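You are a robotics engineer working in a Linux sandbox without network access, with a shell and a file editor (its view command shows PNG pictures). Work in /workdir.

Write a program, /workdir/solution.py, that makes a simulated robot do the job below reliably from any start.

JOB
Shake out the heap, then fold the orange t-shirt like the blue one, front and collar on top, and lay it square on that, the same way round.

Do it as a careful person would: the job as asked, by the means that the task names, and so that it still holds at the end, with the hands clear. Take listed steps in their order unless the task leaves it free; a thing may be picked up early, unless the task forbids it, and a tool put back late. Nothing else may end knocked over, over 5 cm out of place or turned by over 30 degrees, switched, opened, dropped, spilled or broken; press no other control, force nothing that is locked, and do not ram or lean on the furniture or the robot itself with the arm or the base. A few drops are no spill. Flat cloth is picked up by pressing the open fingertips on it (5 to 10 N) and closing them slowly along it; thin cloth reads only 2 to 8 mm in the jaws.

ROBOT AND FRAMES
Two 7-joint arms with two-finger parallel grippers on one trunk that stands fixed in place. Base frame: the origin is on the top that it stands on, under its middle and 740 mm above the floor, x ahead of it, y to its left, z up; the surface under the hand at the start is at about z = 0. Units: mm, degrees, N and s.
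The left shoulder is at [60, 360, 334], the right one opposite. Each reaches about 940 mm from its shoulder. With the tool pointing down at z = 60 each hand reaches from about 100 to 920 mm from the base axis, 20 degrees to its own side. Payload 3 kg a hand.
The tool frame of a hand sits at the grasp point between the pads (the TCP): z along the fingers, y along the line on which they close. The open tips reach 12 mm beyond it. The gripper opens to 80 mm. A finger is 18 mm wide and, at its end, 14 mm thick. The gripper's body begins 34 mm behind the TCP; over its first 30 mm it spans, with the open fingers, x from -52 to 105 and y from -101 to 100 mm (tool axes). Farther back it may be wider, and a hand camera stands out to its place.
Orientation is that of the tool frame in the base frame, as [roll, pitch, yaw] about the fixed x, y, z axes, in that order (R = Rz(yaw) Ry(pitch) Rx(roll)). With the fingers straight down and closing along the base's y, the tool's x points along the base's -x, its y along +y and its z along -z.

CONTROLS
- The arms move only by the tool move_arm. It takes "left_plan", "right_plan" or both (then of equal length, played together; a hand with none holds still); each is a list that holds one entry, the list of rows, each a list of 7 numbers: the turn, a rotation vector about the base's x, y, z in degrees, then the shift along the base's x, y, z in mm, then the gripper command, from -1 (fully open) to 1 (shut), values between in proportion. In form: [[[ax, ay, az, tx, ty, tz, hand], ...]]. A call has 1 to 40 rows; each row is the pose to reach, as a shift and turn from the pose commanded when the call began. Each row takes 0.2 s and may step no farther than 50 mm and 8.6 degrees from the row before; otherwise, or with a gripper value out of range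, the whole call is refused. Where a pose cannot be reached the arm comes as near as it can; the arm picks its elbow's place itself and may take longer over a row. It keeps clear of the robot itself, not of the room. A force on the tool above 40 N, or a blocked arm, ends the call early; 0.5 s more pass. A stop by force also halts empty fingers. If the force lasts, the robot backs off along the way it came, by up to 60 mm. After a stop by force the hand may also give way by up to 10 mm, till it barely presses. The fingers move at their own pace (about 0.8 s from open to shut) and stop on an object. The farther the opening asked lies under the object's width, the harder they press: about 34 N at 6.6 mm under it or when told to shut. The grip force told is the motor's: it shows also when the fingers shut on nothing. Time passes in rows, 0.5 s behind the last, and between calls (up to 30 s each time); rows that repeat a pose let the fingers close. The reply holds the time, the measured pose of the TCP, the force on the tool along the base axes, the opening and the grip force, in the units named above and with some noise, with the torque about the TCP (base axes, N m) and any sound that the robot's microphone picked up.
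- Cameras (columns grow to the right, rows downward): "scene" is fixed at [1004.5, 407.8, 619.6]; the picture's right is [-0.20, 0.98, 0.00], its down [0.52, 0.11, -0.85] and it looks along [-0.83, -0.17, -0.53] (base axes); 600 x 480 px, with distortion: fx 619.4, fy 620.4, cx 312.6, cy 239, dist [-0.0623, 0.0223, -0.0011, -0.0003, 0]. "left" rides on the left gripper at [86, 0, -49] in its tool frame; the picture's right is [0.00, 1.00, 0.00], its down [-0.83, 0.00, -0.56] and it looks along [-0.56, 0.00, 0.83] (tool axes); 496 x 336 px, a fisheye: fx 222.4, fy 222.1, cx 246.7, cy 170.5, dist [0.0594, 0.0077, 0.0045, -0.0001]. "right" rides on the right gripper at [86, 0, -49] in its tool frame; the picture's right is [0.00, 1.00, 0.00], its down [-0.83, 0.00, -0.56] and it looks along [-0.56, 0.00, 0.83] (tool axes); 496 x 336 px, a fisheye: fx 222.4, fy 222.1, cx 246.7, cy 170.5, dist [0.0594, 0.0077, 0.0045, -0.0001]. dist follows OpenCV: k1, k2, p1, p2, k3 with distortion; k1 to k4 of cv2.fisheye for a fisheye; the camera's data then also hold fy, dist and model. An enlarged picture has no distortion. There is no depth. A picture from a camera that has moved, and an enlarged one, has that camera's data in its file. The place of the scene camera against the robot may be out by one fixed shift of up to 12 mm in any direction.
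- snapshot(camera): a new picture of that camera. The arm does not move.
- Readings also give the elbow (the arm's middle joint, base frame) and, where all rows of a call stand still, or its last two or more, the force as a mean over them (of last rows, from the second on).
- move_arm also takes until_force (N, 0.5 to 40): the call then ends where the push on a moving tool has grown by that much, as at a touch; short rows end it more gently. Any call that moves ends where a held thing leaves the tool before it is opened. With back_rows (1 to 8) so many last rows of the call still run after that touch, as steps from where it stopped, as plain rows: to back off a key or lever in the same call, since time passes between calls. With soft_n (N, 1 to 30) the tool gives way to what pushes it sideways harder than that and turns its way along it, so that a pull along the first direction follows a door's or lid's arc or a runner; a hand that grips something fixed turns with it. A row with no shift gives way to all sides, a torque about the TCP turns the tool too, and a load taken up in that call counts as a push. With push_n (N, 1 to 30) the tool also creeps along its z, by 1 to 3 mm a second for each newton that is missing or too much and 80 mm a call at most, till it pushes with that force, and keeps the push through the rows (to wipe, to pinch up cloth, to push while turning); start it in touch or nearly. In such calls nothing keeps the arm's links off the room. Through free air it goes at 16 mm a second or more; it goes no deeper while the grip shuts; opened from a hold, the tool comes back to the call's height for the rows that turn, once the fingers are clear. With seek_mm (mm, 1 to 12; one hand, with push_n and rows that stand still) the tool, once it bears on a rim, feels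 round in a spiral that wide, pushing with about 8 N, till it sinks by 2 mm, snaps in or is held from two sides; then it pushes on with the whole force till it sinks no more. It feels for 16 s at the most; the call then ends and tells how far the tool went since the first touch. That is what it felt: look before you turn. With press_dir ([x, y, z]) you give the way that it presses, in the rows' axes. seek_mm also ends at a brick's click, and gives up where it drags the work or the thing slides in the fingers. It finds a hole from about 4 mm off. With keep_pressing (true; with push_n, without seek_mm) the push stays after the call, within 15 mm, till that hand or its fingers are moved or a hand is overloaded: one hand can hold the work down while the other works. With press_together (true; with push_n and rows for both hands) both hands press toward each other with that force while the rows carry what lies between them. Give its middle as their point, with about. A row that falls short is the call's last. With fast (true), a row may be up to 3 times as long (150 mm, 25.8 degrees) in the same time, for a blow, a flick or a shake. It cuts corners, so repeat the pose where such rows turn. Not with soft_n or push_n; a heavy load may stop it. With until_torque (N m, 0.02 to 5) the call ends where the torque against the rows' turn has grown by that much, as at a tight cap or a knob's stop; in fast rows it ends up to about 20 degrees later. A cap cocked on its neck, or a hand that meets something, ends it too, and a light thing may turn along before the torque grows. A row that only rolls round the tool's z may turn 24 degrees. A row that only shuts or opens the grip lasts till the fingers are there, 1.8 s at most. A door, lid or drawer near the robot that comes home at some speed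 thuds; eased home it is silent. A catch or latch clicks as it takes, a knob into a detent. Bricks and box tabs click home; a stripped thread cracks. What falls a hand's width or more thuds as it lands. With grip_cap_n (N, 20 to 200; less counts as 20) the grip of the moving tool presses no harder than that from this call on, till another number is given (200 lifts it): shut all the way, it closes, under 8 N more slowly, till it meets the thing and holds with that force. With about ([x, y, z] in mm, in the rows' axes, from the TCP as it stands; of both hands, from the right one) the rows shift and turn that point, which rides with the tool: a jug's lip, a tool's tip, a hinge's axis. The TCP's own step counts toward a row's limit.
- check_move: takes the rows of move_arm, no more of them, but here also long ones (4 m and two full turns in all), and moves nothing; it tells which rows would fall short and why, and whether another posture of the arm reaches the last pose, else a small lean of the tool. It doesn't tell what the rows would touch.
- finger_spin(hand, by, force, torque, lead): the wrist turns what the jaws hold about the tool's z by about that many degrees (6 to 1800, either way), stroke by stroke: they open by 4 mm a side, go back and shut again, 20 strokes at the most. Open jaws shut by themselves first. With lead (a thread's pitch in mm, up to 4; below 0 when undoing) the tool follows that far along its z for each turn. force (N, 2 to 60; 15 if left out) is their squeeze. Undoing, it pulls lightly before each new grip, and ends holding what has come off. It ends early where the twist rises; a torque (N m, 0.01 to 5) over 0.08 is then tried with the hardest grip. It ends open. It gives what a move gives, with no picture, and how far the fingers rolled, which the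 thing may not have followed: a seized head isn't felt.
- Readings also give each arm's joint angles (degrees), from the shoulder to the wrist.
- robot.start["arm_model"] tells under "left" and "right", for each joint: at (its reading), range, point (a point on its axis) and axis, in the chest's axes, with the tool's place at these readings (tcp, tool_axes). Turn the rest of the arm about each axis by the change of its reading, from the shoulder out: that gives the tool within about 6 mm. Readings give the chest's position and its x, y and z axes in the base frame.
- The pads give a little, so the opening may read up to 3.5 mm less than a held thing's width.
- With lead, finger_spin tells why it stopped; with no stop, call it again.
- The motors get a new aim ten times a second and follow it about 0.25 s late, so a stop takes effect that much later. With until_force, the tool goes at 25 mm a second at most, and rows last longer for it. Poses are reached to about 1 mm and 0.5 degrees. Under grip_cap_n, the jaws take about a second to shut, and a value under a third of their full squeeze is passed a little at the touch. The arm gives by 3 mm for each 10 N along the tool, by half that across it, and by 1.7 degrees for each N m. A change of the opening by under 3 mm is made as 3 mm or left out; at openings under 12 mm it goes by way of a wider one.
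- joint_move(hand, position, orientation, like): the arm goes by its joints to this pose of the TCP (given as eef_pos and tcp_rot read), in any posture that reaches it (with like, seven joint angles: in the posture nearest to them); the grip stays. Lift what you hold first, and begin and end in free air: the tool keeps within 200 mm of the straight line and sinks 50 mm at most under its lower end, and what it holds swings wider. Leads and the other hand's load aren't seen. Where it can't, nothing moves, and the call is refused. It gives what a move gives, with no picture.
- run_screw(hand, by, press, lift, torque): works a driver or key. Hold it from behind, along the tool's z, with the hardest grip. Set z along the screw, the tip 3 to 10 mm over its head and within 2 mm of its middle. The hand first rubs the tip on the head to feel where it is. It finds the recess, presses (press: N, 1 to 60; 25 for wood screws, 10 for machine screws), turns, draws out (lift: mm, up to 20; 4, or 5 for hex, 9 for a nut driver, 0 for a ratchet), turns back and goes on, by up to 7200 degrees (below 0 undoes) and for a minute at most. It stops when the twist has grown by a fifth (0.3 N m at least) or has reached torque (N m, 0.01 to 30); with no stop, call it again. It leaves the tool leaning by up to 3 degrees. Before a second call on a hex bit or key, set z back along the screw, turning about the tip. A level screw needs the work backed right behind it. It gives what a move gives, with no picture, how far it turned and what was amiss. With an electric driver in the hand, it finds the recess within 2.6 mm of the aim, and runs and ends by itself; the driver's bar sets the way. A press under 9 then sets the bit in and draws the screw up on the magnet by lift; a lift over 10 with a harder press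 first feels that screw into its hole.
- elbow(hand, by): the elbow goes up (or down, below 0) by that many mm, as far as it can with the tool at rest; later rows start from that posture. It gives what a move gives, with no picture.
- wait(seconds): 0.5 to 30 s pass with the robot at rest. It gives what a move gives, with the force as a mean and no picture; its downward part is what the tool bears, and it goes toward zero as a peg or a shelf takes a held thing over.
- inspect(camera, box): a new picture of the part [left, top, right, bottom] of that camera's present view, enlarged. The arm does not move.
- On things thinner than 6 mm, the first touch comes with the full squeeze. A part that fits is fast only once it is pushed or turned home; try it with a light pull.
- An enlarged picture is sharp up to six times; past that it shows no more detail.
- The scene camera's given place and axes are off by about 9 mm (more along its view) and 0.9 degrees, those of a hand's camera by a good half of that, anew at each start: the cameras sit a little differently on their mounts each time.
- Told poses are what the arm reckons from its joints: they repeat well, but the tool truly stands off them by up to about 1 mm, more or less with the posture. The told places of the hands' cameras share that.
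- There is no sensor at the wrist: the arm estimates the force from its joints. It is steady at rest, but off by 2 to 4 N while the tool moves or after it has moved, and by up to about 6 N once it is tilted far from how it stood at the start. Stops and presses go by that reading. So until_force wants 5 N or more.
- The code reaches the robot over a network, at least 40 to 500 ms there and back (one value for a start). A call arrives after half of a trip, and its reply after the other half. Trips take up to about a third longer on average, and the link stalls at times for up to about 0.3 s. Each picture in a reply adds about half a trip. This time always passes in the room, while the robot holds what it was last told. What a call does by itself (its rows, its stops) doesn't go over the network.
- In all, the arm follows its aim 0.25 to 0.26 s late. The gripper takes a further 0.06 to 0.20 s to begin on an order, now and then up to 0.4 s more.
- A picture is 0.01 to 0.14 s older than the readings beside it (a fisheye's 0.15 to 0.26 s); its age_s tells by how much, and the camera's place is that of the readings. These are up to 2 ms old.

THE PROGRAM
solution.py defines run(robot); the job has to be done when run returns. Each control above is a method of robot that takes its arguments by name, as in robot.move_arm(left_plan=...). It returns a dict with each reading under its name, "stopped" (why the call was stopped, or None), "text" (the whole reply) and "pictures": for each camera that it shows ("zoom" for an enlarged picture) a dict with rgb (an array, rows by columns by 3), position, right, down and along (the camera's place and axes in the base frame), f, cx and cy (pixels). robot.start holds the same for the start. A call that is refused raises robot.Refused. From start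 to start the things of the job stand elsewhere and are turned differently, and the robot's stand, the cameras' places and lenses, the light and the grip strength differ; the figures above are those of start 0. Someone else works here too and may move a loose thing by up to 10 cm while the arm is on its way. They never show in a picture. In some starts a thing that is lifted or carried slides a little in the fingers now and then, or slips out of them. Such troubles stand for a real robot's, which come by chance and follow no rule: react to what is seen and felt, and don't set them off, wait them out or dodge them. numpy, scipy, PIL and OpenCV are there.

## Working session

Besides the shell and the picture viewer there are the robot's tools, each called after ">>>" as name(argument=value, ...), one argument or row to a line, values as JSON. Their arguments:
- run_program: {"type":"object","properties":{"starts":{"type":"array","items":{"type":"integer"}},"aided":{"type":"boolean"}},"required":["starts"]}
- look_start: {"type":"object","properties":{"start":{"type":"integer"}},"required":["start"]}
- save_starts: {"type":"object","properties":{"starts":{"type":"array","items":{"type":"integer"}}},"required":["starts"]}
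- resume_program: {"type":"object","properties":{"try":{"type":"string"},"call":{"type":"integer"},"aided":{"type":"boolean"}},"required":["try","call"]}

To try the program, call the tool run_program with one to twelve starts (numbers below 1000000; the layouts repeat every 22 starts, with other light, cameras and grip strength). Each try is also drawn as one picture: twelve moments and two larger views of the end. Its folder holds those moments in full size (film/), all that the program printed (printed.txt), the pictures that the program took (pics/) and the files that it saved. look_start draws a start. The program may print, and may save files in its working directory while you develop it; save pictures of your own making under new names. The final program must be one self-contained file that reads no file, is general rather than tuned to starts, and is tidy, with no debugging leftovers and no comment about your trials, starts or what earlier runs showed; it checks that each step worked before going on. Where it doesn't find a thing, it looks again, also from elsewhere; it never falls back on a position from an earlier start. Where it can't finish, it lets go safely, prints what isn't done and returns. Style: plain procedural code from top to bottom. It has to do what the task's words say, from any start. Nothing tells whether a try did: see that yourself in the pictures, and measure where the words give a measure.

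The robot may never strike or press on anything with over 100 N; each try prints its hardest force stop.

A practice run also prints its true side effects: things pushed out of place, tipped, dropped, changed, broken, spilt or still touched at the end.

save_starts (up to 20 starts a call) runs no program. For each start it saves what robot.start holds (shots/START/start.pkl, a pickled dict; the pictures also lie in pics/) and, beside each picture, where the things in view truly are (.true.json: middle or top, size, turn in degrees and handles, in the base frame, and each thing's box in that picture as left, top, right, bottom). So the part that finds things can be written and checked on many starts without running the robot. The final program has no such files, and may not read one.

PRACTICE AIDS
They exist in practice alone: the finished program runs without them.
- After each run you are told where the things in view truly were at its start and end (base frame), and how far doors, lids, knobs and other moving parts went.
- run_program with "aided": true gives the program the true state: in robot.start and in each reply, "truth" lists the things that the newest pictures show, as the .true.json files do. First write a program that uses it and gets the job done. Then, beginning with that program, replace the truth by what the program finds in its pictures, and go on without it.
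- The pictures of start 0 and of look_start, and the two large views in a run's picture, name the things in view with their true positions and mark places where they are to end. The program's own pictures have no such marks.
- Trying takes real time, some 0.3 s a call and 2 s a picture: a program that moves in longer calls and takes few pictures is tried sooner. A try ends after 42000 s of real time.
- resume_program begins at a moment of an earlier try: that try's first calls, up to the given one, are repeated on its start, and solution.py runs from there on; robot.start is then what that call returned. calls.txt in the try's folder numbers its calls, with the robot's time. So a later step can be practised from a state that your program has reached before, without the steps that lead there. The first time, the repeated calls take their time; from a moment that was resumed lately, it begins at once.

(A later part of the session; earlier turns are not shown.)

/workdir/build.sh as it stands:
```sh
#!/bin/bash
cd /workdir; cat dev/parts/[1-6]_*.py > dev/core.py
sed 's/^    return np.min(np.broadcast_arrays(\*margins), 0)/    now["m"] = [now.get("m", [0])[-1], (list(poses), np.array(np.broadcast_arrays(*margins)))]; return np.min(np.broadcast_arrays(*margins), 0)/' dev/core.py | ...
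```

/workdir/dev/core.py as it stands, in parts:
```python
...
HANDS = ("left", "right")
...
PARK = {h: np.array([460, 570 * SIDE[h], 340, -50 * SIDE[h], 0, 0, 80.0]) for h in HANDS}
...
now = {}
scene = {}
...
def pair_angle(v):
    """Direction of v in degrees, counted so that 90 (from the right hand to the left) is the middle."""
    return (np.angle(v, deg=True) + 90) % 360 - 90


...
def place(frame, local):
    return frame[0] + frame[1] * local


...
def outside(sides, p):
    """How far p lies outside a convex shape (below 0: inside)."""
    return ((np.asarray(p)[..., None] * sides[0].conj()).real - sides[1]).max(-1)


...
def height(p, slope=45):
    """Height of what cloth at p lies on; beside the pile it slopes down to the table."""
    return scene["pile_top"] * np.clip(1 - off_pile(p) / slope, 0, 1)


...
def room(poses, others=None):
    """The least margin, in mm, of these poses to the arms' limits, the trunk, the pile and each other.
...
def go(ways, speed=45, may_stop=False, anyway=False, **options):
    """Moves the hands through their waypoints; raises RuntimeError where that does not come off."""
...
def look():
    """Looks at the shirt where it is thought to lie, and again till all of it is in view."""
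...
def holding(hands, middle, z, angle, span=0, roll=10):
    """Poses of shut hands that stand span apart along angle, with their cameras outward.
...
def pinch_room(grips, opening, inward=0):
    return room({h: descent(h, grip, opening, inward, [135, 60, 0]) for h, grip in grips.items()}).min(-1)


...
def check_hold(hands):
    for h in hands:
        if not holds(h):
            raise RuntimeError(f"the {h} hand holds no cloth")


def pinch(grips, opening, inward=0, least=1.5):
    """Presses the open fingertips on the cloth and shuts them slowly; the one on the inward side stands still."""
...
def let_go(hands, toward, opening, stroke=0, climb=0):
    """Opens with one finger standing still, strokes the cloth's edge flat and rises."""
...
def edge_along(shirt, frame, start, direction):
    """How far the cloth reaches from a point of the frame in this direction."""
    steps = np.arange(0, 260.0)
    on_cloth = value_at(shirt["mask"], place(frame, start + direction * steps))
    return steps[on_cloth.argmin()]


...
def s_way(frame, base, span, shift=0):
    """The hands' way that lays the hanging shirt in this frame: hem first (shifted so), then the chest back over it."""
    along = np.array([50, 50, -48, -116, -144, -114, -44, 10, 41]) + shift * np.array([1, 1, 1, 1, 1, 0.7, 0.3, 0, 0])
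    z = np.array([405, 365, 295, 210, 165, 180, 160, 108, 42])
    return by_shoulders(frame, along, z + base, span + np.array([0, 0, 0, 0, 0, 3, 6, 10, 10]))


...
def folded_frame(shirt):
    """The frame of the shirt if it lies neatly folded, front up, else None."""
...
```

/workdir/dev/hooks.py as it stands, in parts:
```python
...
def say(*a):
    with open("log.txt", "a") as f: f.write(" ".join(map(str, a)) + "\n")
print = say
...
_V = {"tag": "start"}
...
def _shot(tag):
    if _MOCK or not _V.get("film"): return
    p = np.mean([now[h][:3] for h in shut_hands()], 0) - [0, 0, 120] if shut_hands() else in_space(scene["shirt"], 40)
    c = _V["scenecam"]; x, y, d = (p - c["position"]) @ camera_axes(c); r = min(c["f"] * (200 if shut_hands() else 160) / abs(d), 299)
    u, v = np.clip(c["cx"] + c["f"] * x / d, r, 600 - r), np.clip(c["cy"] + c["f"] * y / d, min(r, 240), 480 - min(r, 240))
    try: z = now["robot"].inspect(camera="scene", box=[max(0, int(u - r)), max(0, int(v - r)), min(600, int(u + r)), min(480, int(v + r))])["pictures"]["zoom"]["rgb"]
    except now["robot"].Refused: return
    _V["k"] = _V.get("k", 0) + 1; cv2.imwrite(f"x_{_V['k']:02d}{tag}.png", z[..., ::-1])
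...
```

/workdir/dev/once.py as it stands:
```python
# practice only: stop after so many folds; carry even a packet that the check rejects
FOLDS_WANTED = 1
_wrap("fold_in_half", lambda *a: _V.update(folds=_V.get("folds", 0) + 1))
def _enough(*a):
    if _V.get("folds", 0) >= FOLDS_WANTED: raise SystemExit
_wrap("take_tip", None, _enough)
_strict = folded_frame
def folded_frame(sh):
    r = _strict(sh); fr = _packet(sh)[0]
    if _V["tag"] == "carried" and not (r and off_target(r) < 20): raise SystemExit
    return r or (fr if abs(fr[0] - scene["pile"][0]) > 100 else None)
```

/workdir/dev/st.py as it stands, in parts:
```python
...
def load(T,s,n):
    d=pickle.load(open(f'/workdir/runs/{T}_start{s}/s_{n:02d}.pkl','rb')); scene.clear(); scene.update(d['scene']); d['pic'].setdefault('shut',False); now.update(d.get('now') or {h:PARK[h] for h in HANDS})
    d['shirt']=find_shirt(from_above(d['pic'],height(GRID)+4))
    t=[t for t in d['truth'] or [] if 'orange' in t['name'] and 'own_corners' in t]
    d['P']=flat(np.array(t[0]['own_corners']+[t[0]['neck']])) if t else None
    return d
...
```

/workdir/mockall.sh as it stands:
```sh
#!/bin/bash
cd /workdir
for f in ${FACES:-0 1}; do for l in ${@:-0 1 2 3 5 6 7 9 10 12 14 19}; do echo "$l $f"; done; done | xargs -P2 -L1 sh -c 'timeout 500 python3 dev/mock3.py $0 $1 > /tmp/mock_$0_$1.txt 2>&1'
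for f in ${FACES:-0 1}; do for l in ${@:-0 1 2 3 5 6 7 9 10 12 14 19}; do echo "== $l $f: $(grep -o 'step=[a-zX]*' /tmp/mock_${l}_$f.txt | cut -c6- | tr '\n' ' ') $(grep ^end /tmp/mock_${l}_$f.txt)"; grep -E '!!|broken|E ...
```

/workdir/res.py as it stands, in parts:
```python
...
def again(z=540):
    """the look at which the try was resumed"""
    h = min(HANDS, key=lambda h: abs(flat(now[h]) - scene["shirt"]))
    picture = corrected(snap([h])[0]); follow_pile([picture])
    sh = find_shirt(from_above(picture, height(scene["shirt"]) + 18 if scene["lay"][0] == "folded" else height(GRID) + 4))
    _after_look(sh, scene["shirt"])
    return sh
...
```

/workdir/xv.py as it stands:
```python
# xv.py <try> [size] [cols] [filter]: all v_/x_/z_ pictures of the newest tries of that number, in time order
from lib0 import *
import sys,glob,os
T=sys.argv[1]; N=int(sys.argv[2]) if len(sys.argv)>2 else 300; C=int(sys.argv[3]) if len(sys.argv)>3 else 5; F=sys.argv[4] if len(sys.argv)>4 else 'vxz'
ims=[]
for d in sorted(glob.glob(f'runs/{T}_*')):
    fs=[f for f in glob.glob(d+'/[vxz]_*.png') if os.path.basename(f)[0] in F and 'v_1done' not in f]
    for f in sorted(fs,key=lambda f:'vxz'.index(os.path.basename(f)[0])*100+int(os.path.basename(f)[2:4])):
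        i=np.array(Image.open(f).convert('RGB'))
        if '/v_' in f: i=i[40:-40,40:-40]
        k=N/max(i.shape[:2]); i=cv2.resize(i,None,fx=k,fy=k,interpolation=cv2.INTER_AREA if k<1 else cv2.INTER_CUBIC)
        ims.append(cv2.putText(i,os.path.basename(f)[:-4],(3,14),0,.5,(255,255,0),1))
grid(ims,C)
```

```bash
cd /workdir && cat dev/parts/6_*.py; ./build.sh dev/once.py; ./mockall.sh
```

```text
# ---------------------------------------------------------------- folding

def widths(shirt, frame, places):
    """How far the cloth reaches to the left and to the right at these places of its length."""
    return np.array([[edge_along(shirt, frame, t, 1j * side) for t in places] for side in (1, -1)])


def top_of(shirt, lay):
    """The frame of a shirt that was laid by its hem, and whether it lies flat."""
    model = pattern(TOP + [-165 + 170j, -175 + 143j, -330 + 143j])
    model = part_of(model, (abs(model[0].imag) < 110) | (model[0].real < -180))
    _, frame = best_fit(shirt, model, lay[1] * heading(np.arange(-6, 7, 2)))
    shoulders = matched(shirt["edge"], model, frame)[model[0].real > -58].mean()
    return frame, shoulders > 0.55 and widths(shirt, frame, (-90, -120)).min() > 110


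def fold_sleeve(shirt, frame, side):
    """Pinches the sleeve's end and lays it across the back, a little toward the collar; the side folds with it."""
    inward, sweep = -1j * side * frame[1], np.linspace(0, np.pi, 7)[1:]
    choices = []
    for along in (-93, -105, -117, -129, -141):
        for short in (0, 18, 36):
            aside = edge_along(shirt, frame, along, 1j * side) - 32 - short
            start = place(frame, along + 1j * side * aside)
            far = 2 * (aside + 6 - FOLD_LINE) + 0.55 * height(place(frame, along))
            goal = start + far * (inward + 0.07 * frame[1])
            p = start + (goal - start) * (1 - np.cos(sweep)) / 2
            z = np.interp(sweep, [0, np.pi], [height(start, 5) + 18, height(goal) + 30]) + min(0.55 * far, 60) * np.sin(sweep)
            for h in HANDS:
                for angle in pair_angle(inward * np.array([1j, -1j])):
                    grips, way = holding([h], start, 0, angle), holding([h], p, z, angle)
                    spare = min(pinch_room(grips, 28, inward), room(way).min(), 20)
                    effort = abs(angle - 90) / 50 + awkward(h, start) / 20 + abs(start - SHOULDER[h]) / 100
                    effort += 0.4 * abs(along + 105) + 0.5 * short + over(120 - aside)
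                    choices.append((spare - 5 * over(-spare) - effort, spare, grips, way))
    _, spare, grips, way = max(choices, key=lambda c: c[0])
    if spare < -5:
        raise RuntimeError("the sleeve is out of reach")
    pinch(grips, 28, inward)
    go(way)
    check_hold(grips)
    let_go(grips, inward, 30, 8, 15)


def by_shoulders(frame, along, z, span):
    """Poses of the hands that hold the shoulders of a shirt which is to lie folded in this frame."""
    origin, direction = np.asarray(frame[0])[..., None], np.asarray(frame[1])[..., None]
    return holding(HANDS, origin + direction * along, z, pair_angle(direction / 1j), np.maximum(span, 124), 15)


def s_way(frame, base, span, shift=0):
    """The hands' way that lays the hanging shirt in this frame: hem first (shifted so), then the chest back over it."""
    along = np.array([50, 50, -48, -116, -144, -114, -44, 10, 41]) + shift * np.array([1, 1, 1, 1, 1, 0.7, 0.3, 0, 0])
    z = np.array([405, 365, 295, 210, 165, 180, 160, 108, 42])
    return by_shoulders(frame, along, z + base, span + np.array([0, 0, 0, 0, 0, 3, 6, 10, 10]))


def free_spot(span):
    """A frame on the bare table where the folded shirt can be laid and be fetched by one hand."""
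    spot, direction, _ = spots(np.arange(200, 601, 20), np.arange(-400, 401, 20), 180 + np.arange(-45, 46, 15))
    carrier = min(HANDS, key=lambda h: abs(scene["pile"][0] - SHOULDER[h]))
    frame = (spot, direction)
    cost = crowding(frame, [130 + 110j, -130 + 110j]) + 2 * awkward(carrier, place(frame, -60))
    cost += sum(pair_cost((spot, -direction), t + 72j) for t in (140, -110)) + abs(direction - scene["pile"][1]) * 20
    k = cheapest(cost, lambda k: room(s_way((spot[k], direction[k]), 0, span)).min(-1))
    return spot[k], direction[k]


def fold_in_half(shirt, frame):
    """Lifts the shirt by its shoulders and lays it folded on the pile, or beside it if both hands cannot get there."""
    asides = []
    for side, width in zip((1, -1), np.clip(widths(shirt, frame, (-50, -65)).mean(1), 78, 98)):
        tried = np.arange(width - 15, 60, -2)
        brink = over(21 - abs(off_pile(place(frame, -41 + 1j * side * tried)) - 5))
        asides.append(side * tried[np.argmax(tried - 5 * brink)])
    grips, inward = pair_grips(shirt, frame, asides, INSET)
    span = abs(flat(grips["left"] - grips["right"]))
    spot = None if room(s_way(scene["pile"], scene["pile_top"], span)).min() > 2 else free_spot(span)
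    base = 0 if spot else scene["pile_top"]
    pinch(grips, 28, inward)
    scene["lay"] = None, None
    lift({h: way[0] for h, way in s_way(spot or scene["pile"], base, span).items()}, 45)
    follow_pile([corrected(p) for p in snap(HANDS)])
    lay_folded(spot or scene["pile"], base, span)


def lay_folded(frame, base, span):
    """Lays the lower half, anew if it lands off its place, then the upper half, and strokes the collar flat."""
    scene["shirt"], shift = frame[0], 0
    for tries_left in (2, 1, 0):
        ways = s_way(frame, base, span, shift)
        go({h: way[:5] for h, way in ways.items()})
        check_hold(HANDS)
        lower = look_ahead(frame)
        if lower is None or not tries_left:
            break
        left, right = widths(lower, frame, (-30, 0, 30)).mean(1)
        miss = np.mean([edge_along(lower, frame, aside, 1) for aside in (50j, -50j)]) - 78 + 0.5j * (left - right)
        if abs(miss.real) < 14 and abs(miss.imag) < 10:
            break
        shift -= miss / max(1, abs(miss) / 25)
        go({h: way[3::-1] for h, way in ways.items()})
    go({h: way[5:] for h, way in ways.items()})
    check_hold(HANDS)
    along, z = np.array([37, 27, 27, 27, 62, 96, 96, 96]), np.array([42, 42, 42, 29, 29, 29, 80, 140])
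    ways = by_shoulders(frame, along, z + base, span + 10)
    go({h: way + pose(0, 0, 0, 0, np.r_[12, [24] * 7]) for h, way in ways.items()}, anyway=True)
    scene["lay"] = "folded", None


def fold(shirt, frame):
    """Does the next fold of the shirt that lies face down in this frame. False if it no longer lends itself to that."""
    collar = pattern(TOP)
    in_place = matched(shirt["edge"], collar, frame)[abs(collar[0].imag) < 70].mean() > 0.4
    reaches = widths(shirt, frame, np.arange(-60, -131, -10))
    scene["folds"] += 1
    if not in_place or reaches.min() < 58 or scene["folds"] > 4:
        return False
    sides = [side for side, reach in zip((1, -1), reaches) if reach.max() > 125]
    for side in sides:
        fold_sleeve(shirt, frame, side)
    if not sides:
        fold_in_half(shirt, frame)
    return True


def folded_frame(shirt):
    """The frame of the shirt if it lies neatly folded, front up, else None."""
    if not face_up(shirt, shirt["middle"]) or not 0.7 < area(shirt["mask"]) / 32000 < 1.4:
        return None
    points, normals = shirt["edge"]
    turn = heading(cv2.minAreaRect(np.c_[points.real, points.imag].astype("f4"))[2]) * 1j ** np.arange(4)
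    direction = turn[np.argmax(((shirt["middle"] - shirt["print"].mean()) / turn).real)]
    q = points / direction
    low, high = (np.percentile(q.real, k) + 1j * np.percentile(q.imag, k) for k in (2, 98))
    frame, size = ((low + high) / 2 * direction, direction), high - low
    filled = area(shirt["mask"]) / (size.real * size.imag)
    jutting = max((points / d).real.max() - np.median((points / d).real[(normals / d).real > 0.7]) for d in turn)
    print_at = local(frame, shirt["print"].mean())
    sized = abs(size.real - 192) < 20 and abs(size.imag - 170) < 22
    return frame if sized and filled > 0.85 and jutting < 16 and abs(print_at.imag) < 22 else None


def off_target(frame):
    """How far the folded shirt's corners are from where they belong."""
    corners = np.array([95 + 84j, 95 - 84j, -95 + 84j, -95 - 84j])
    miss = local(scene["pile"], place(frame, corners)) - corners
    return max(abs(miss.real).max(), abs(miss.imag).max())


def carry(shirt, frame):
    """Takes the folded shirt by the middle of its fold and lays it on the pile, collar end first."""
    start = place(frame, 46 - edge_along(shirt, frame, 0, -1))
    goal, direction = scene["pile"]
    p = np.r_[start + frame[1] * np.array([16, 76, 76]), goal + direction * np.array([95, 85, 10, -52])]
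    z = np.r_[height(start) + np.array([90, 200, 240]), scene["pile_top"] + np.array([225, 160, 95, 27])]
    choices = []
    for h in HANDS:
        for first in pair_angle(frame[1] * np.array([1j, -1j])):
            for full_turn in (-360, 0, 360):
                turn = np.angle(direction / frame[1], deg=True) + full_turn
                grips = holding([h], start, 0, first)
                way = holding([h], p, z, first + turn * np.array([0, 0, 0, 1, 1, 1, 1]))
                spare = min(pinch_room(grips, 44, frame[1]), room(way).min(), 30)
                choices.append((spare - abs(turn) / 50, grips, way))
    spare, grips, way = max(choices, key=lambda c: c[0])
    if spare < -8:
        raise RuntimeError("the pile is out of reach")
    pinch(grips, 44, frame[1], 4)
    go(way, 30)
    check_hold(grips)
    scene["shirt"] = goal
    let_go(grips, -direction, 44)


# ---------------------------------------------------------------- the job

def advance():
    """Does the next step: with the shirt in a hand, or else after a look at it. True once it lies folded on the pile."""
    if shut_hands():
        return pass_on(shut_hands()[0])
    shirt = look() if scene["shirt"] is not None else None
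    if shirt is None:
        scene["shirt"] = survey(now["dice"].uniform(-12, 12) if "camera_error" in scene else 0)
        return False
    how, frame = scene["lay"] if scene["hitches"] < 3 else (None, None)
    if how == "by two tips" and (grips := flat_hem(shirt, frame)):
        return lay_by_hem(*grips)
    if how == "by the hem":
        frame, lies_flat = top_of(shirt, frame)
        if face_up(shirt, place(frame, -145)) or not lies_flat:
            return take_sleeve(shirt, frame, face_up(shirt, place(frame, -145)))
        how = "face down"
        scene.update(lay=(how, frame), folds=0)
    if how == "face down" and fold(shirt, frame):
        return False
    if how == "folded" and (frame := folded_frame(shirt)):
        return off_target(frame) < 20 or carry(shirt, frame)
    take_tip(shirt, abs(shirt["edge"][0] - shirt["middle"]))


def run(robot):
    scene.clear()
    scene.update(shirt=None, lay=(None, None), hitches=0)
    now.clear()
    now.update(robot=robot, reply=robot.start, dice=np.random.default_rng(0))
    take_bearings(HANDS)
    for _ in range(ROUNDS):
        try:
            if advance():
                print("The orange t-shirt lies folded on the blue one.")
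                return
            scene["hitches"] = 0
        except (RuntimeError, robot.Refused) as hitch:
            print("step broken off:", hitch)
            scene["hitches"] += 1
            recover(scene["hitches"] < 2)
            if scene["hitches"] > 7:
                break
    recover(False)
    print("Not done: the orange t-shirt does not lie neatly folded on the blue one.")
1282 dev/core.py
== 0 0: start line held held tips hem sleeve folded  end t=193 c=111 real=15
== 1 0: start line held held tips hem sleeve folded carried  end t=214 c=120 real=17
== 2 0: start line held held tips hem sleeve folded carried  end t=216 c=121 real=20
== 3 0: start line held held tips hem sleeve folded  end t=201 c=114 real=17
!! call 91 gap -2 pole 109  row 10/20 ['left', 'right'] L10[310.  48. 654.] R9[314. -59. 642.] q3 [2, -8]
== 5 0: start line held held tips hem sleeve folded  end t=198 c=113 real=15
== 6 0: start line held held tips hem sleeve folded  end t=198 c=113 real=17
== 7 0: start line held held tips hem sleeve folded  end t=195 c=112 real=15
== 9 0: start line held held tips hem sleeve folded  end t=197 c=113 real=14
== 10 0: start line held tips hem sleeve folded carried  end t=196 c=109 real=13
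== 12 0: start line held tips hem sleeve folded  end t=176 c=100 real=13
== 14 0: start line held held tips hem sleeve folded  end t=198 c=113 real=13
== 19 0: start line held held tips hem sleeve folded  end t=195 c=112 real=11
== 0 1: start line held held tips hem line held held tips hem sleeve folded  end t=311 c=177 real=16
== 1 1: start line held held tips hem line held held tips hem sleeve folded carried  end t=333 c=186 real=18
== 2 1: start line held held tips hem line held held tips hem sleeve folded carried  end t=333 c=186 real=17
== 3 1: start line held held tips hem line held held tips hem sleeve folded  end t=320 c=181 real=16
!! call 143 gap -2 pole 109  row 10/20 ['left', 'right'] L10[310.  48. 654.] R9[314. -59. 642.] q3 [2, -8]
== 5 1: start line held held tips hem line held held tips hem sleeve folded  end t=313 c=178 real=15
== 6 1: start line held held tips hem line held held tips hem sleeve folded  end t=315 c=179 real=15
== 7 1: start line held held tips hem line held held tips hem sleeve folded  end t=313 c=178 real=15
!! call 40 gap 4 pole 83  row 4/8 ['left', 'right'] L9[278.  46. 547.] R10[301. -65. 553.] q3 [28, 10]
== 9 1: start line held held tips hem line held held tips hem sleeve folded  end t=312 c=178 real=15
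!! call 41 gap 4 pole 83  row 4/8 ['left', 'right'] L10[302.  65. 553.] R9[280. -46. 545.] q3 [14, 28]
== 10 1: start line held held tips hem line held held tips hem sleeve folded carried  end t=334 c=187 real=16
== 12 1: start line held held tips hem line held held tips hem sleeve folded  end t=314 c=178 real=16
!! call 58 gap 9 pole 4  row 4/11 ['left', 'right'] L20[241.  56. 636.] R9[288. -64. 601.] q3 [-128, -24]
!! call 59 gap 123 pole -1  row 0/11 ['left', 'right'] L20[330. 151. 683.] R9[439. -71. 681.] q3 [-131, -26]
!! call 60 gap 97 pole -3  row 8/12 ['left', 'right'] L20[277. 129. 487.] R9[327. -85. 473.] q3 [-115, -7]
== 14 1: start line held held tips hem line held held tips hem sleeve folded  end t=313 c=178 real=15
== 19 1: start line held held tips hem line held held tips hem sleeve folded  end t=313 c=178 real=15
```

```bash
cd /workdir && sed -i "s/'laid'/'mid'/; s/laid/mid/g" fold.py && cat fold.py && python3 res.py 040:1132:5 -- dev/once.py
```

```text
# fold.py <try> [starts] : per start: hem lay, after sleeves, hang, mid, done(z zoom)
from lib0 import *
import sys,glob,re,os
T=sys.argv[1]; S=sys.argv[2].split(',') if len(sys.argv)>2 and sys.argv[2] else None; N=int(sys.argv[3]) if len(sys.argv)>3 else 270
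ims=[]
def tile(f,tag,crop=0):
    o=np.zeros((N,N,3),'u1')
    if f and os.path.exists(f):
        i=np.array(Image.open(f).convert('RGB'))
        if crop: i=i[crop:-crop,crop:-crop]
        k=N/max(i.shape[:2]); i=cv2.resize(i,None,fx=k,fy=k,interpolation=cv2.INTER_AREA if k<1 else cv2.INTER_CUBIC); o[:i.shape[0],:i.shape[1]]=i[:N,:N]
    ims.append(cv2.putText(o,tag,(3,14),0,.5,(255,255,0),1))
for d in sorted(glob.glob(f'runs/{T}_*')):
    s=d.split('start')[-1]
    if S and s not in S: continue
    L=[(int(a),b) for a,b in re.findall(r'^L(\d+) .*step=(\w+)',open(d+'/log.txt').read(),re.M)]
    for j,(n,st) in enumerate(L):
        if st=='folded' and L[j-1][1]!='folded':
            h=max(m for m,t in L[:j] if t=='hem') if any(t=='hem' for m,t in L[:j]) else 1
            k=sum(1 for i in range(j) if L[i][1]=='folded' and L[i-1][1]!='folded')
            tile(f'{d}/v_{h:02d}.png',f'{s} L{h}',40); tile(f'{d}/v_{n-1:02d}.png',f'L{n-1}',40)
            for w in ('hang','mid'):
                x=sorted(glob.glob(f'{d}/x_*{w}.png')); tile(x[k] if len(x)>k else None,w)
            tile(f'{d}/z_{n:02d}.png',f'L{n}')
grid(ims,5)
1282 dev/core.py
040_start1132 call 61
```

>>> resume_program(
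  try="040_start1132",
  call=61,
  aided=true,
)

```text
start 1132: the program ran to its end; ended at 241 s after 60 calls; force stops 0; side effects: none; picture: runs/045_start1132/film.png
truly, at the start (base frame, mm): orange t-shirt middle [363.0, 434.0, 33.0], its own corners (two of the hem, then the upper outer ends) [[416.0, 344.0, 3.0], [404.0, 433.0, 1.0], [422.0, 515.0, 4.0], [277.0, 381.0, 1.0]], the middle of its top edge [305.0, 517.0, 11.0], 23% lying open; folded blue t-shirt middle [584.0, 299.0, 30.0], turned 175.0 degrees; folded yellow t-shirt middle [589.0, 294.0, 10.0], turned 172.0 degrees; sewing board middle [592.0, 130.0, -157.0], turned -90.0 degrees
truly, at the end (base frame, mm): orange t-shirt middle [580.0, 290.0, 60.0], its own corners (two of the hem, then the upper outer ends) [[579.0, 222.0, 73.0], [586.0, 245.0, 68.0], [579.0, 269.0, 75.0], [594.0, 229.0, 60.0]], the middle of its top edge [570.0, 184.0, 41.0], 27% lying open; folded blue t-shirt middle [584.0, 299.0, 30.0], turned 175.0 degrees
```

```bash
cd /workdir && cat runs/045_start1132/log.txt | cut -c1-330 && ls runs/045_start1132 && python3 xv.py 045 300 5
```

```text
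   pile (579,296)@-95 [([584.0, 299.0, 30.0], 175.0), ([589.0, 294.0, 10.0], 172.0)]
   blue at (584,299) [175.0]
L1 t=130 c=3 real=3 step=resumed mid (515,-35) area 109 print 0 whole True held []
   fit 88 0.98 (700,-44)@-1
   top (10,1)@-1 True [[187, 220, 207], [174, 179, 164]]
   widths [[187, 220, 207, 191, 149, 143, 143, 143, 142, 139, 142], [174, 179, 164, 152, 143, 143, 143, 143, 144, 142, 139]] [[[-342, -144, 18], [-360, 124, 7], [-81, 217, 10], [-68, -156, 13], [-11, -1, 5], [-178, 1, 6]]]
   pinch t=144 c=8 l[597, 139, 15, -1, 0, 0] op 2.3 [z15.8 F3 [z15.1 F4
   release t=147 c=9 l[610, -71, 30, -1, 0, 0] op 2.3
   pinch t=162 c=15 r[594, -183, 16, 179, 0, 0] op 5.1 [z17.1 F5 [z17.3 F4
   release t=164 c=16 r[604, -57, 30, 179, 0, 0] op 5.1
L2 t=168 c=20 real=205 step=sleeve mid (505,-46) area 64 print 0 whole True held []
   widths [[87, 84, 82, 79, 79, 73, 93, 108, 122, 117, 0], [84, 87, 84, 85, 82, 88, 106, 126, 146, 122, 0]] [[[-297, -141, 20], [-317, 111, 8], [-116, -3, 17], [-55, -5, 27], [-11, -1, 5], [-170, -4, 11]]]
   pinch t=185 c=27 l[656, 28, 17, -90, 0, 10] op 4.1 r[656, -113, 17, 90, 0, -10] op 2.8 [z17.8 F2 [z17.4 F2 [z17.9 F3 [z17.4 F3
   hang [[[36, -1, 56], [31, -11, 65], [11, -8, 312], [21, -14, 324], [-17, -3, 383], [18, -1, 247]]]
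   mid t=194 c=36 ([[79, 77, 74, 69], [74, 74, 72, 69]], [104, 87]) [[[78, 11, 19], [56, 3, 14], [-139, -6, 72], [-130, -14, 85], [-165, -3, 147], [-85, -1, 51]]]
   mid t=202 c=41 ([[67, 67, 67, 64], [72, 72, 69, 62]], [69, 62]) [[[49, 2, 14], [27, 4, 6], [-161, -7, 71], [-152, -15, 84], [-183, -4, 146], [-108, -4, 51]]]
L3 t=216 c=48 real=614 step=folded mid (367,44) area 35 print 4719 whole True held []
   folded OK size (211,181) fill 0.92 jut [4, 4, 1, 3] at (270,-191)@-87 445
   true [[[59, 3, 11], [37, 5, 6], [6, 2, 12], [44, 10, 20], [105, 8, 2], [-9, 1, 14]]] [([[-101, -79, 20], [90, -76, 12], [91, 83, 9], [-104, 71, 12]], 37.0, 0.29)] [] (578,297)@-95
   pinch t=225 c=53 l[426, 41, 19, -92, 0, 0] op 6.4 [z20.0 F4 STOP [z20.4 F6
   release t=234 c=54 l[583, 349, 68, -5, 0, 0] op 6.2
L4 t=239 c=59 real=852 step=carried mid (575,279) area 29 print 3850 whole True held []
   folded NO size (192,185) fill 0.83 jut [13, 6, 4, 5] at (19,1)@-6 28
   true [[[74, 7, 73], [51, 12, 68], [28, 3, 75], [66, 21, 60], [113, 1, 41], [7, 2, 60]]] [([[-77, -58, 49], [98, -86, 41], [100, 77, 50], [-74, 64, 52]], 91.0, 0.27)] [([584.0, 299.0, 30.0], 175.0)] (578,297)@-95
calls.txt
film
film.png
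log.txt
pics
printed.txt
s_01.pkl
s_02.pkl
s_03.pkl
s_04.pkl
solution.py
v_01.png
v_02.png
v_03.png
v_04.png
x_01hang.png
x_02mid.png
x_03mid.png
x_04done.png
x_05done.png
z_03.png
z_04.png
```

View /tmp/m.png

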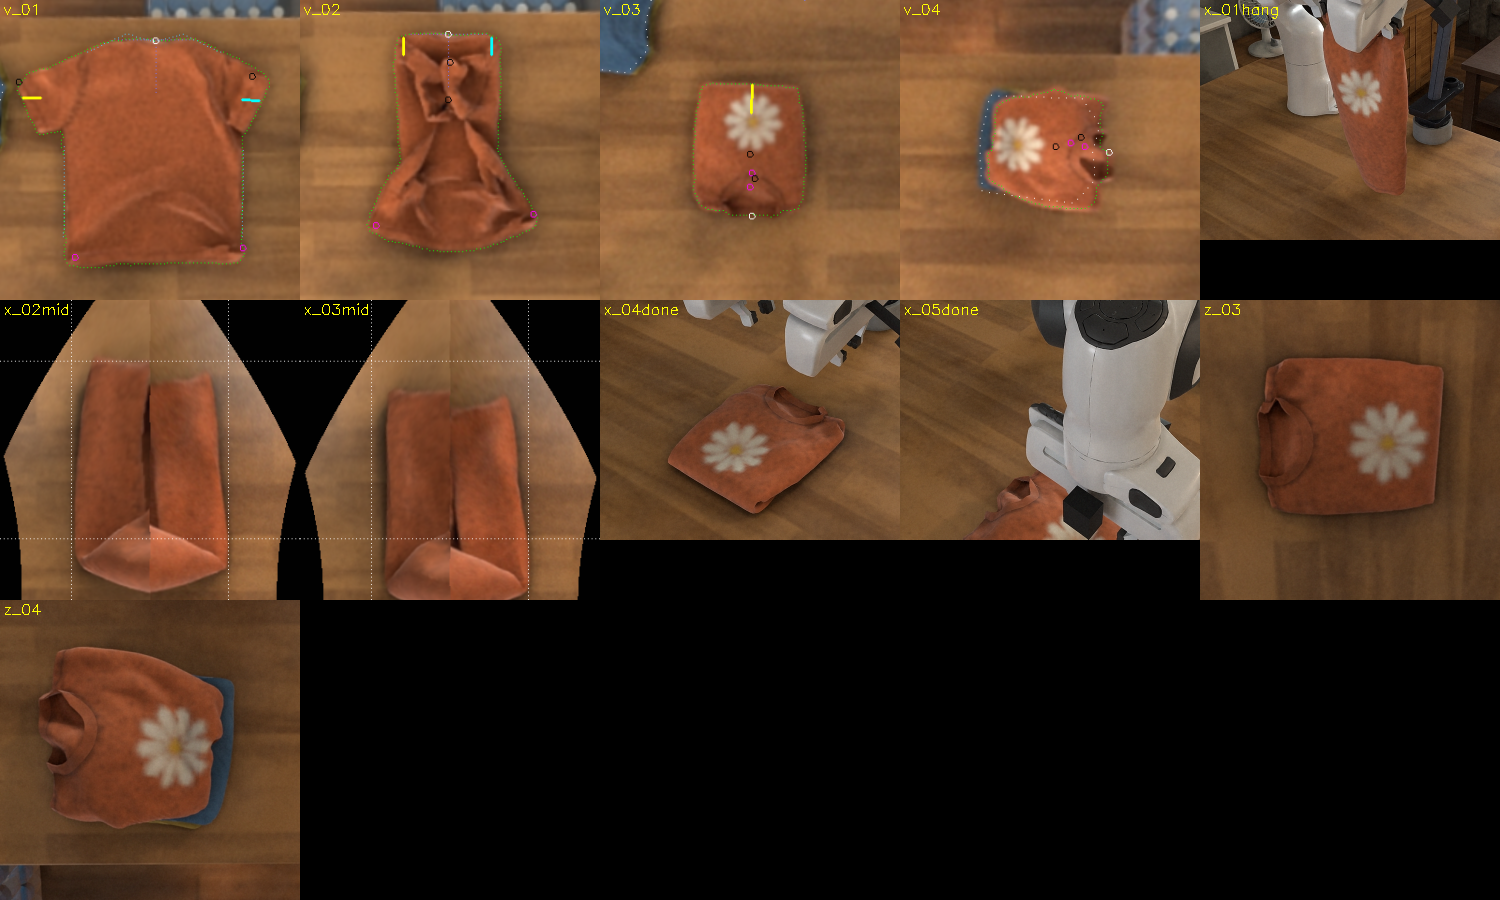

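```bash
cd /workdir && cat res.py && cat dev/resume*.py 2>/dev/null | head -60; tail -16 runs/045_start1132/calls.txt | cut -c1-200; ls runs/045_start1132/film
```

```text
# res.py try:start:L ... [-- extra.py] : builds solution.py that resumes at those looks; prints the call numbers
import sys,pickle,re,subprocess,numpy as np,json,glob
args=sys.argv[1:]; extra=args[args.index('--')+1:] if '--' in args else []; args=args[:args.index('--')] if extra else args
S={}
for a in args:
    t,st,L=a.split(':'); d=f'runs/{t}_start{st}'; s=pickle.load(open(f'{d}/s_{int(L):02d}.pkl','rb'))
    l=[l for l in open(d+'/log.txt') if l.startswith(f'L{L} ')][0]; c=int(re.search(r'c=(\d+)',l)[1])-1
    calls={int(x.split()[0]):x.split() for x in open(d+'/calls.txt')}; off=s.get('call0',0); c+=off
    assert calls[c][3]=='wait',calls[c]
    cam=json.load(open(sorted(glob.glob(f'runs/*_start{st}/pics/000_scene.json')+glob.glob(f'shots/{int(st)%22}/pics/*scene.json'))[0]))
    S[float(calls[c][1])]={'scene':s['scene'],'last':s['last'],'call':c,'cam':{k:cam[k] for k in('position','right','down','along','f','cx','cy')}}
    print(f'{t}_start{st} call {c}')
open('/tmp/res_snip.py','w').write(f'''
_S = pickle.loads({pickle.dumps(S)!r})
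def run(robot):
    s = _S[min(_S, key=lambda t: abs(t - robot.start["time"]))]
    robot = _Spy(robot); _V.update(call0=s["call"], last=s["last"], scenecam=s["cam"], film=True, tag="resumed")
    scene.update(s["scene"]); now.update(robot=robot, reply=robot.start, dice=np.random.default_rng(0)); take_bearings(HANDS)
    try:
        experiment()
    except Exception: say(traceback.format_exc()[-900:])
    say("end", _t(), f"real={{time.time()-_T0:.0f}}")
def experiment():
    while not advance(): pass
def again(z=540):
    """the look at which the try was resumed"""
    h = min(HANDS, key=lambda h: abs(flat(now[h]) - scene["shirt"]))
    picture = corrected(snap([h])[0]); follow_pile([picture])
    sh = find_shirt(from_above(picture, height(scene["shirt"]) + 18 if scene["lay"][0] == "folded" else height(GRID) + 4))
    _after_look(sh, scene["shirt"])
    return sh
''')
subprocess.run(['./build.sh','/tmp/res_snip.py']+extra)
106 212.8 s joint_move
107 215.6 s joint_move
108 216.6 s wait
109 216.7 s snapshot
110 217.1 s inspect
111 219.6 s joint_move
112 220.6 s move_arm
113 223.4 s move_arm
114 225.4 s move_arm
115 233.8 s move_arm
116 236.5 s move_arm
117 236.6 s inspect
118 239.3 s joint_move
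119 240.3 s wait
120 240.4 s snapshot
121 240.8 s inspect
00_128s.png
01_134s.png
02_142s.png
03_150s.png
04_160s.png
05_169s.png
06_178s.png
07_190s.png
08_202s.png
09_216s.png
10_234s.png
11_241s.png
```

```bash
cd /workdir && cat dev/t13.py | head -50; for l in 1 2 10 17; do grep -m1 "^survey" /tmp/mock_${l}_0.txt | cut -c1-150; done
```

```text
exec(open('/workdir/dev/st.py').read())
SC=pickle.load(open('/workdir/dev/scenes_all.pkl','rb'))
names=lambda hs:["arms"]+[h+x for h in hs for x in ("near","far","twist","wristpole","trunk","pile")]
for L in (1,2,10,17):
    scene.clear(); scene.update(SC[L]); now.update({h:PARK[h] for h in HANDS}); scene['pile_top']=41
    print('L',L)
    for al,z in ((52,405),(52,365),(-60,260),(-60,165),(-40,165),(-20,165),(0,165),(20,165),(12,108),(44,42),(30,29),(92,29),(92,140)):
        w=holding(HANDS,place(scene['pile'],al),z+41,pair_angle(scene['pile'][1]/1j),140,15)
        r=room(w); hs,m=now['m']; m=m.ravel()
        print(f'  {al:4d} {z:4d} room {float(r):5.0f}',{n:round(v) for n,v in zip(names(hs),m) if v<25},{h[0]:np.round(lean_of(leaned(h,w[h]))/scene['pile'][1]) for h in HANDS})
survey t=18 c=15 (383.3570475767007-395.4668741662961j) ('(186,-559)@148', 43, [371.0, 257.0, 404.0, 700.0], [[1.1, 0.7, -12.5, -0.0, 0.5, 0.1], [0.3,
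survey t=18 c=15 (551.4797355873428-365.70546163849156j) ('(313,-495)@133', 38, [521.0, 260.0, 255.0, 798.0], [[1.7, -1.3, -13.2, 0.2, -0.2, -0.1], [5
survey t=18 c=15 (364.5944163552429+433.1561881732249j) ('(581,296)@-96', 40, [728.0, 545.0, 70.0, 710.0], [[2.3, 2.4, 1.3, 0.1, 0.9, 0.0], [-1.2, 2.9grep: /tmp/mock_17_0.txt: No such file or directory
```

```bash
cd /workdir && cat > dev/x46.py <<'EOF'
def carry(shirt, frame):
    OPEN, SAG, STROKE, ENDZ = 28, 0.07, 22, 27
    back = OPEN + 2 - edge_along(shirt, frame, 0, -1)
    hang = edge_along(shirt, frame, 0, 1) - back
    sweep = np.radians([15, 40, 65, 90, 90])
    radius = hang * (1 - SAG * np.sin(2 * sweep)) + np.array([0, 0, 0, 0, 60])
    along, z = back + hang - radius * np.cos(sweep), radius * np.sin(sweep) + 15
    start, pile = place(frame, back), scene["pile"]
    p = np.r_[place(frame, along), place(pile, np.r_[along[::-1], back])]
    z = np.r_[z + height(start) + np.array([0, 0, 0, 0, 30]), scene["pile_top"] + np.r_[z[::-1], ENDZ]]
    choices = []
    for h in HANDS:
        for first in pair_angle(frame[1] * np.array([1j, -1j])):
            for full_turn in (-360, 0, 360):
                turn = np.angle(pile[1] / frame[1], deg=True) + full_turn
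                grips = holding([h], start, 0, first)
                way = holding([h], p, z, first + turn * (np.arange(11) > 4))
                spare = min(pinch_room(grips, OPEN, frame[1]), room(way).min(), 30)
                choices.append((spare - abs(turn) / 50, grips, way))
    spare, grips, way = max(choices, key=lambda c: c[0])
    say("carry", round(spare), back, hang)
    pinch(grips, OPEN, frame[1], 3)
    go({h: w[:5] for h, w in way.items()}); _shot("hang")
    go({h: w[5:6] for h, w in way.items()}, 30)
    go({h: w[6:9] for h, w in way.items()}); _shot("mid")
    go({h: w[9:] for h, w in way.items()})
    check_hold(grips)
    scene["shirt"] = pile[0]
    let_go(grips, -pile[1], OPEN, STROKE)
def experiment():
    sh = again(); fr = folded_frame(sh)
    carry(sh, fr); _V["tag"] = "carried"
    folded_frame(look()); _shot("done")
EOF
python3 res.py 045:1132:3 -- dev/x46.py
```

```text
1282 dev/core.py
045_start1132 call 108
```

>>> resume_program(
  try="045_start1132",
  call=108,
  aided=true,
)

```text
start 1132: the program ran to its end; ended at 218 s after 3 calls; force stops 0; side effects: none; picture: runs/046_start1132/film.png
truly, at the start (base frame, mm): orange t-shirt middle [363.0, 434.0, 33.0], its own corners (two of the hem, then the upper outer ends) [[416.0, 344.0, 3.0], [404.0, 433.0, 1.0], [422.0, 515.0, 4.0], [277.0, 381.0, 1.0]], the middle of its top edge [305.0, 517.0, 11.0], 23% lying open; folded blue t-shirt middle [584.0, 299.0, 30.0], turned 175.0 degrees; folded yellow t-shirt middle [589.0, 294.0, 10.0], turned 172.0 degrees; sewing board middle [592.0, 130.0, -157.0], turned -90.0 degrees
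truly, at the end (base frame, mm): orange t-shirt middle [375.0, 42.0, 14.0], its own corners (two of the hem, then the upper outer ends) [[307.0, 43.0, 11.0], [329.0, 40.0, 6.0], [360.0, 42.0, 12.0], [321.0, 35.0, 20.0]], the middle of its top edge [261.0, 39.0, 2.0], 29% lying open
```

```bash
cd /workdir && cat runs/046_start1132/log.txt | cut -c1-330
```

```text
   pile (578,297)@-95 []
L1 t=217 c=2 real=358 step=resumed mid (368,44) area 35 print 4731 whole True held []
   folded NO size (212,180) fill 0.92 jut [4, 5, 3, 2] at (270,-189)@-85 441
   true [[[61, 1, 11], [39, 4, 6], [8, 2, 12], [47, 9, 20], [107, 5, 2], [-7, 2, 14]]] [([[-102, -74, 20], [89, -79, 12], [96, 80, 9], [-99, 76, 12]], 37.0, 0.29)] [] (578,297)@-95
Traceback (most recent call last):
  File "solution.py", line 1460, in run
    experiment()
    ~~~~~~~~~~^^
  File "solution.py", line 1503, in experiment
    carry(sh, fr); _V["tag"] = "carried"
    ~~~~~^^^^^^^^
  File "solution.py", line 1474, in carry
    back = OPEN + 2 - edge_along(shirt, frame, 0, -1)
                      ~~~~~~~~~~^^^^^^^^^^^^^^^^^^^^^
  File "solution.py", line 975, in edge_along
    on_cloth = value_at(shirt["mask"], place(frame, start + direction * steps))
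                                       ~~~~~^^^^^^^^^^^^^^^^^^^^^^^^^^^^^^^^^^
  File "solution.py", line 80, in place
    return frame[0] + frame[1] * local
           ~~~~~^^^
TypeError: 'NoneType' object is not subscriptable

end t=217 c=3 real=359
```

```bash
cd /workdir && sed -i 's/fr = folded_frame(sh)$/fr = _packet(sh)[0]/' dev/x46.py && python3 res.py 045:1132:3 -- dev/x46.py
```

```text
1282 dev/core.py
045_start1132 call 108
```

>>> resume_program(
  try="045_start1132",
  call=108,
  aided=true,
)

```text
start 1132: the program ran to its end; ended at 245 s after 18 calls; force stops 0; side effects: none; picture: runs/047_start1132/film.png
truly, at the start (base frame, mm): orange t-shirt middle [363.0, 434.0, 33.0], its own corners (two of the hem, then the upper outer ends) [[416.0, 344.0, 3.0], [404.0, 433.0, 1.0], [422.0, 515.0, 4.0], [277.0, 381.0, 1.0]], the middle of its top edge [305.0, 517.0, 11.0], 23% lying open; folded blue t-shirt middle [584.0, 299.0, 30.0], turned 175.0 degrees; folded yellow t-shirt middle [589.0, 294.0, 10.0], turned 172.0 degrees; sewing board middle [592.0, 130.0, -157.0], turned -90.0 degrees
truly, at the end (base frame, mm): orange t-shirt middle [582.0, 274.0, 59.0], its own corners (two of the hem, then the upper outer ends) [[594.0, 215.0, 47.0], [539.0, 247.0, 42.0], [501.0, 215.0, 35.0], [633.0, 204.0, 45.0]], the middle of its top edge [539.0, 191.0, 32.0], 27% lying open; folded blue t-shirt middle [584.0, 299.0, 30.0], turned 175.0 degrees
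```

```bash
cd /workdir && cat runs/047_start1132/log.txt | cut -c1-330; python3 xv.py 047 300 3
```

```text
   pile (579,297)@-95 []
L1 t=217 c=2 real=3 step=resumed mid (367,44) area 35 print 4750 whole True held []
carry 25 -74.0 178.0
   pinch t=227 c=6 l[441, 44, 19, -90, 0, 0] op 5.3 [z20.3 F3 STOP [z19.9 F6
   release t=238 c=12 l[585, 370, 68, -5, 0, 0] op 3.2
   blue at (584,299) [175.0]
L2 t=243 c=16 real=146 step=carried mid (587,274) area 31 print 1806 whole True held []
   folded NO size (205,194) fill 0.78 jut [2, 22, 11, 11] at (10,15)@2 18
   true [[[80, 22, 47], [53, -35, 42], [88, -71, 35], [88, 62, 45], [109, -31, 32], [22, 5, 59]]] [([[-67, 64, 46], [-60, -67, 57], [105, -70, 50], [100, 113, 58]], 84.0, 0.27)] [([584.0, 299.0, 30.0], 175.0)] (579,297)@-95
end t=243 c=18 real=148
```

View /tmp/m.png

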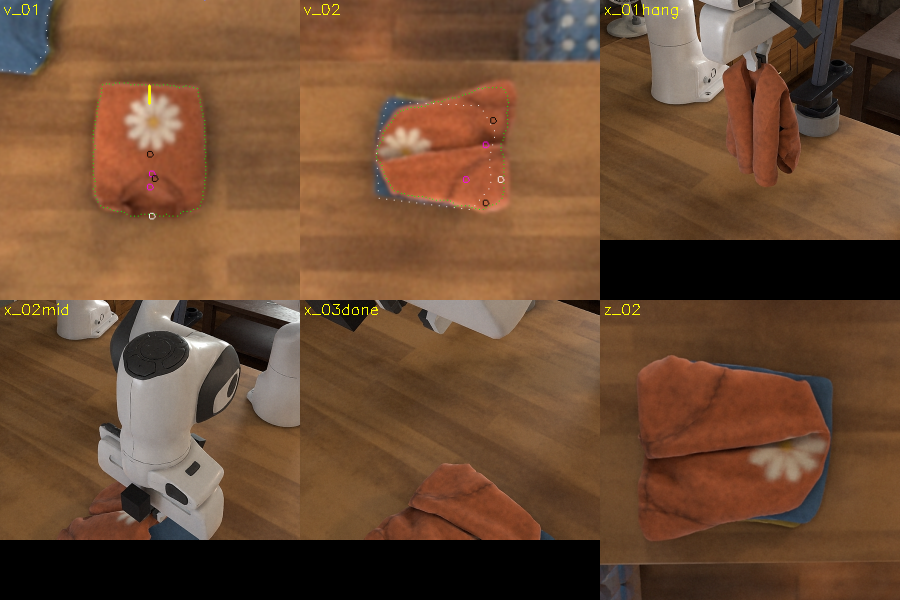

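```bash
cd /workdir && cat dev/st.py | head -30; cat > dev/t14.py <<'EOF'
exec(open('/workdir/dev/st.py').read())
SC=pickle.load(open('/workdir/dev/scenes_all.pkl','rb'))
names=lambda hs:["arms"]+[h+x for h in hs for x in ("near","far","twist","wristpole","trunk","pile")]
print(sorted(SC))
for L in sorted(SC):
    scene.clear(); scene.update(SC[L]); now.update({h:PARK[h] for h in HANDS}); scene['pile_top']=41
    P=scene['pile']; r=room(s_way(P,41,140))
    print('L',L,np.round(P[0]),round(np.angle(P[1],deg=True)),r.round().astype(int).tolist())
    if r.min()>2: continue
    for off in (30,60,90,120,150,200,250):
        fr=(place(P,off),P[1]); r=room(s_way(fr,41,140)); hs,m=now['m']; i,j=np.unravel_index(m.argmin(),m.shape)
        print('    off',off,r.round().astype(int).tolist(),names(hs)[i],'table',round(outside(scene['table'],place(fr,np.array([95+84j,95-84j]))).max()))
EOF
python3 dev/t14.py
```

```text
# helpers to replay perception on saved looks
import pickle,sys,glob,re,numpy as np,cv2
src=open('/workdir/dev/core.py').read().replace("    return np.min(np.broadcast_arrays(*margins), 0)","    now['m']=(list(poses),np.array(np.broadcast_arrays(*margins))); return np.min(np.broadcast_arrays(*margins), 0)")
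exec(src)
def why(j=None):
    hs,m=now['m']; m=m.reshape(len(m),-1) if j is None else m[:,j].reshape(len(m),-1); i,k=np.unravel_index(m.argmin(),m.shape)
    return (["arms"]+[h+x for h in hs for x in ("near","far","twist","wristpole","trunk","pile")])[i]+f"@{k} {m.min():.0f}"
def load(T,s,n):
    d=pickle.load(open(f'/workdir/runs/{T}_start{s}/s_{n:02d}.pkl','rb')); scene.clear(); scene.update(d['scene']); d['pic'].setdefault('shut',False); now.update(d.get('now') or {h:PARK[h] for h in HANDS})
    d['shirt']=find_shirt(from_above(d['pic'],height(GRID)+4))
    t=[t for t in d['truth'] or [] if 'orange' in t['name'] and 'own_corners' in t]
    d['P']=flat(np.array(t[0]['own_corners']+[t[0]['neck']])) if t else None
    return d
def looks(Ts,steps):
    for T in Ts:
        for f in sorted(glob.glob(f'/workdir/runs/{T}_start*/log.txt')):
            s=f.split('start')[-1].split('/')[0]
            for m in re.finditer(r'^L(\d+) .*step=(\w+)(.*)',open(f).read(),re.M):
                if m[2] in steps: yield T,s,int(m[1]),m[2],m[3]
[0, 1, 2, 3, 4, 5, 6, 7, 8, 9, 10, 11, 12, 14, 15, 17, 19]
L 0 (534-1j) -134 [49, 47, 48, 47, 47, 49, 49, 48, 44]
L 1 (186-559j) 148 [-52, -51, -20, -56, -107, -57, -42, -52, -77]
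    off 30 [-62, -69, -33, -26, -63, -34, -40, -63, -91] arms table -31
    off 60 [-70, -84, -46, -42, -33, -47, -54, -81, -99] arms table -25
    off 90 [-96, -96, -54, -36, -47, -38, -64, -94, -101] arms table -18
    off 120 [-119, -104, -60, -41, -37, -48, -70, -88, -97] arms table -11
    off 150 [-138, -110, -69, -50, -52, -54, -73, -81, -105] arms table -5
    off 200 [-124, -117, -102, -84, -67, -74, -88, -108, -104] arms table 6
    off 250 [-51, -51, -117, -105, -76, -92, -101, -167, -161] rightnear table 17
L 2 (313-495j) 133 [13, 18, 33, -84, -144, -84, 32, 21, -6]
    off 30 [-5, -4, 37, -27, -88, -28, 39, -12, -33] leftfar table -49
    off 60 [-35, -34, 39, 29, -32, 28, 26, -37, -43] arms table -50
    off 90 [-55, -53, 24, 38, 23, 36, -12, -47, -46] arms table -51
    off 120 [-44, -63, -4, 37, 34, 35, -48, -50, -51] arms table -51
    off 150 [-18, -47, -32, 11, 35, 4, -57, -46, -40] arms table -52
    off 200 [-42, -51, -57, -51, -25, -56, -55, -70, -103] rightnear table -53
    off 250 [-70, -63, -78, -66, -62, -63, -50, -150, -145] rightnear table -54
L 3 (393+16j) -119 [30, 29, 9, 42, 42, 44, 42, 41, 35]
L 4 (626+109j) -140 [38, 62, 34, 40, 36, 37, 45, 64, 61]
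L 5 (513-10j) -142 [61, 59, 59, 57, 57, 59, 59, 59, 56]
L 6 (512-5j) -124 [36, 34, 36, 36, 36, 38, 37, 37, 33]
L 7 (431+0j) -137 [62, 60, 59, 58, 57, 59, 59, 59, 55]
L 8 (543+169j) -129 [54, 53, 42, 31, 39, 40, 40, 59, 56]
L 9 (420+41j) -153 [82, 84, 89, 71, 64, 73, 89, 94, 81]
L 10 (581+296j) -96 [-32, -25, -31, -113, -163, -113, -34, -27, -11]
    off 30 [-23, -14, -34, -64, -113, -63, -35, -6, -10] rightfar table -76
    off 60 [-11, -13, -30, -32, -63, -33, -19, -7, -8] rightfar table -79
    off 90 [-17, -17, -17, -35, -33, -36, -5, -6, -3] arms table -82
    off 120 [-18, -16, -9, -27, -36, -27, -9, -2, 6] arms table -85
    off 150 [-19, -15, -13, -13, -28, -12, -9, 8, 15] arms table -88
    off 200 [-15, -2, -14, -12, -10, -11, 1, 21, 20] arms table -93
    off 250 [3, 14, -5, -12, -12, -7, 18, 21, 20] arms table -98
L 11 (602+98j) -129 [35, 45, 42, 34, 33, 39, 38, 48, 45]
L 12 (415+56j) -127 [18, 21, 28, 53, 52, 55, 54, 54, 38]
L 14 (488-22j) -135 [50, 49, 49, 49, 48, 50, 50, 49, 45]
L 15 (463+74j) -138 [54, 52, 67, 65, 64, 67, 68, 69, 60]
L 17 (365-537j) 136 [37, 38, -62, -190, -250, -190, -65, 17, 31]
    off 30 [36, 36, -7, -134, -194, -134, -10, 31, 25] leftfar table -51
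    off 60 [31, 30, 32, -79, -139, -79, 32, 29, -2] leftfar table -50
    off 90 [5, 6, 32, -25, -84, -25, 34, -6, -30] leftfar table -49
    off 120 [-23, -24, 31, 32, -28, 31, 35, -29, -39] arms table -48
    off 150 [-44, -43, 26, 34, 26, 32, -3, -43, -40] arms table -47
    off 200 [-23, -61, -15, 40, 41, 27, -51, -43, -34] arms table -46
    off 250 [-11, -36, -40, -28, -6, -40, -52, -38, -76] rightnear table -44
L 19 (525-6j) -131 [45, 43, 44, 44, 43, 46, 45, 44, 41]
```

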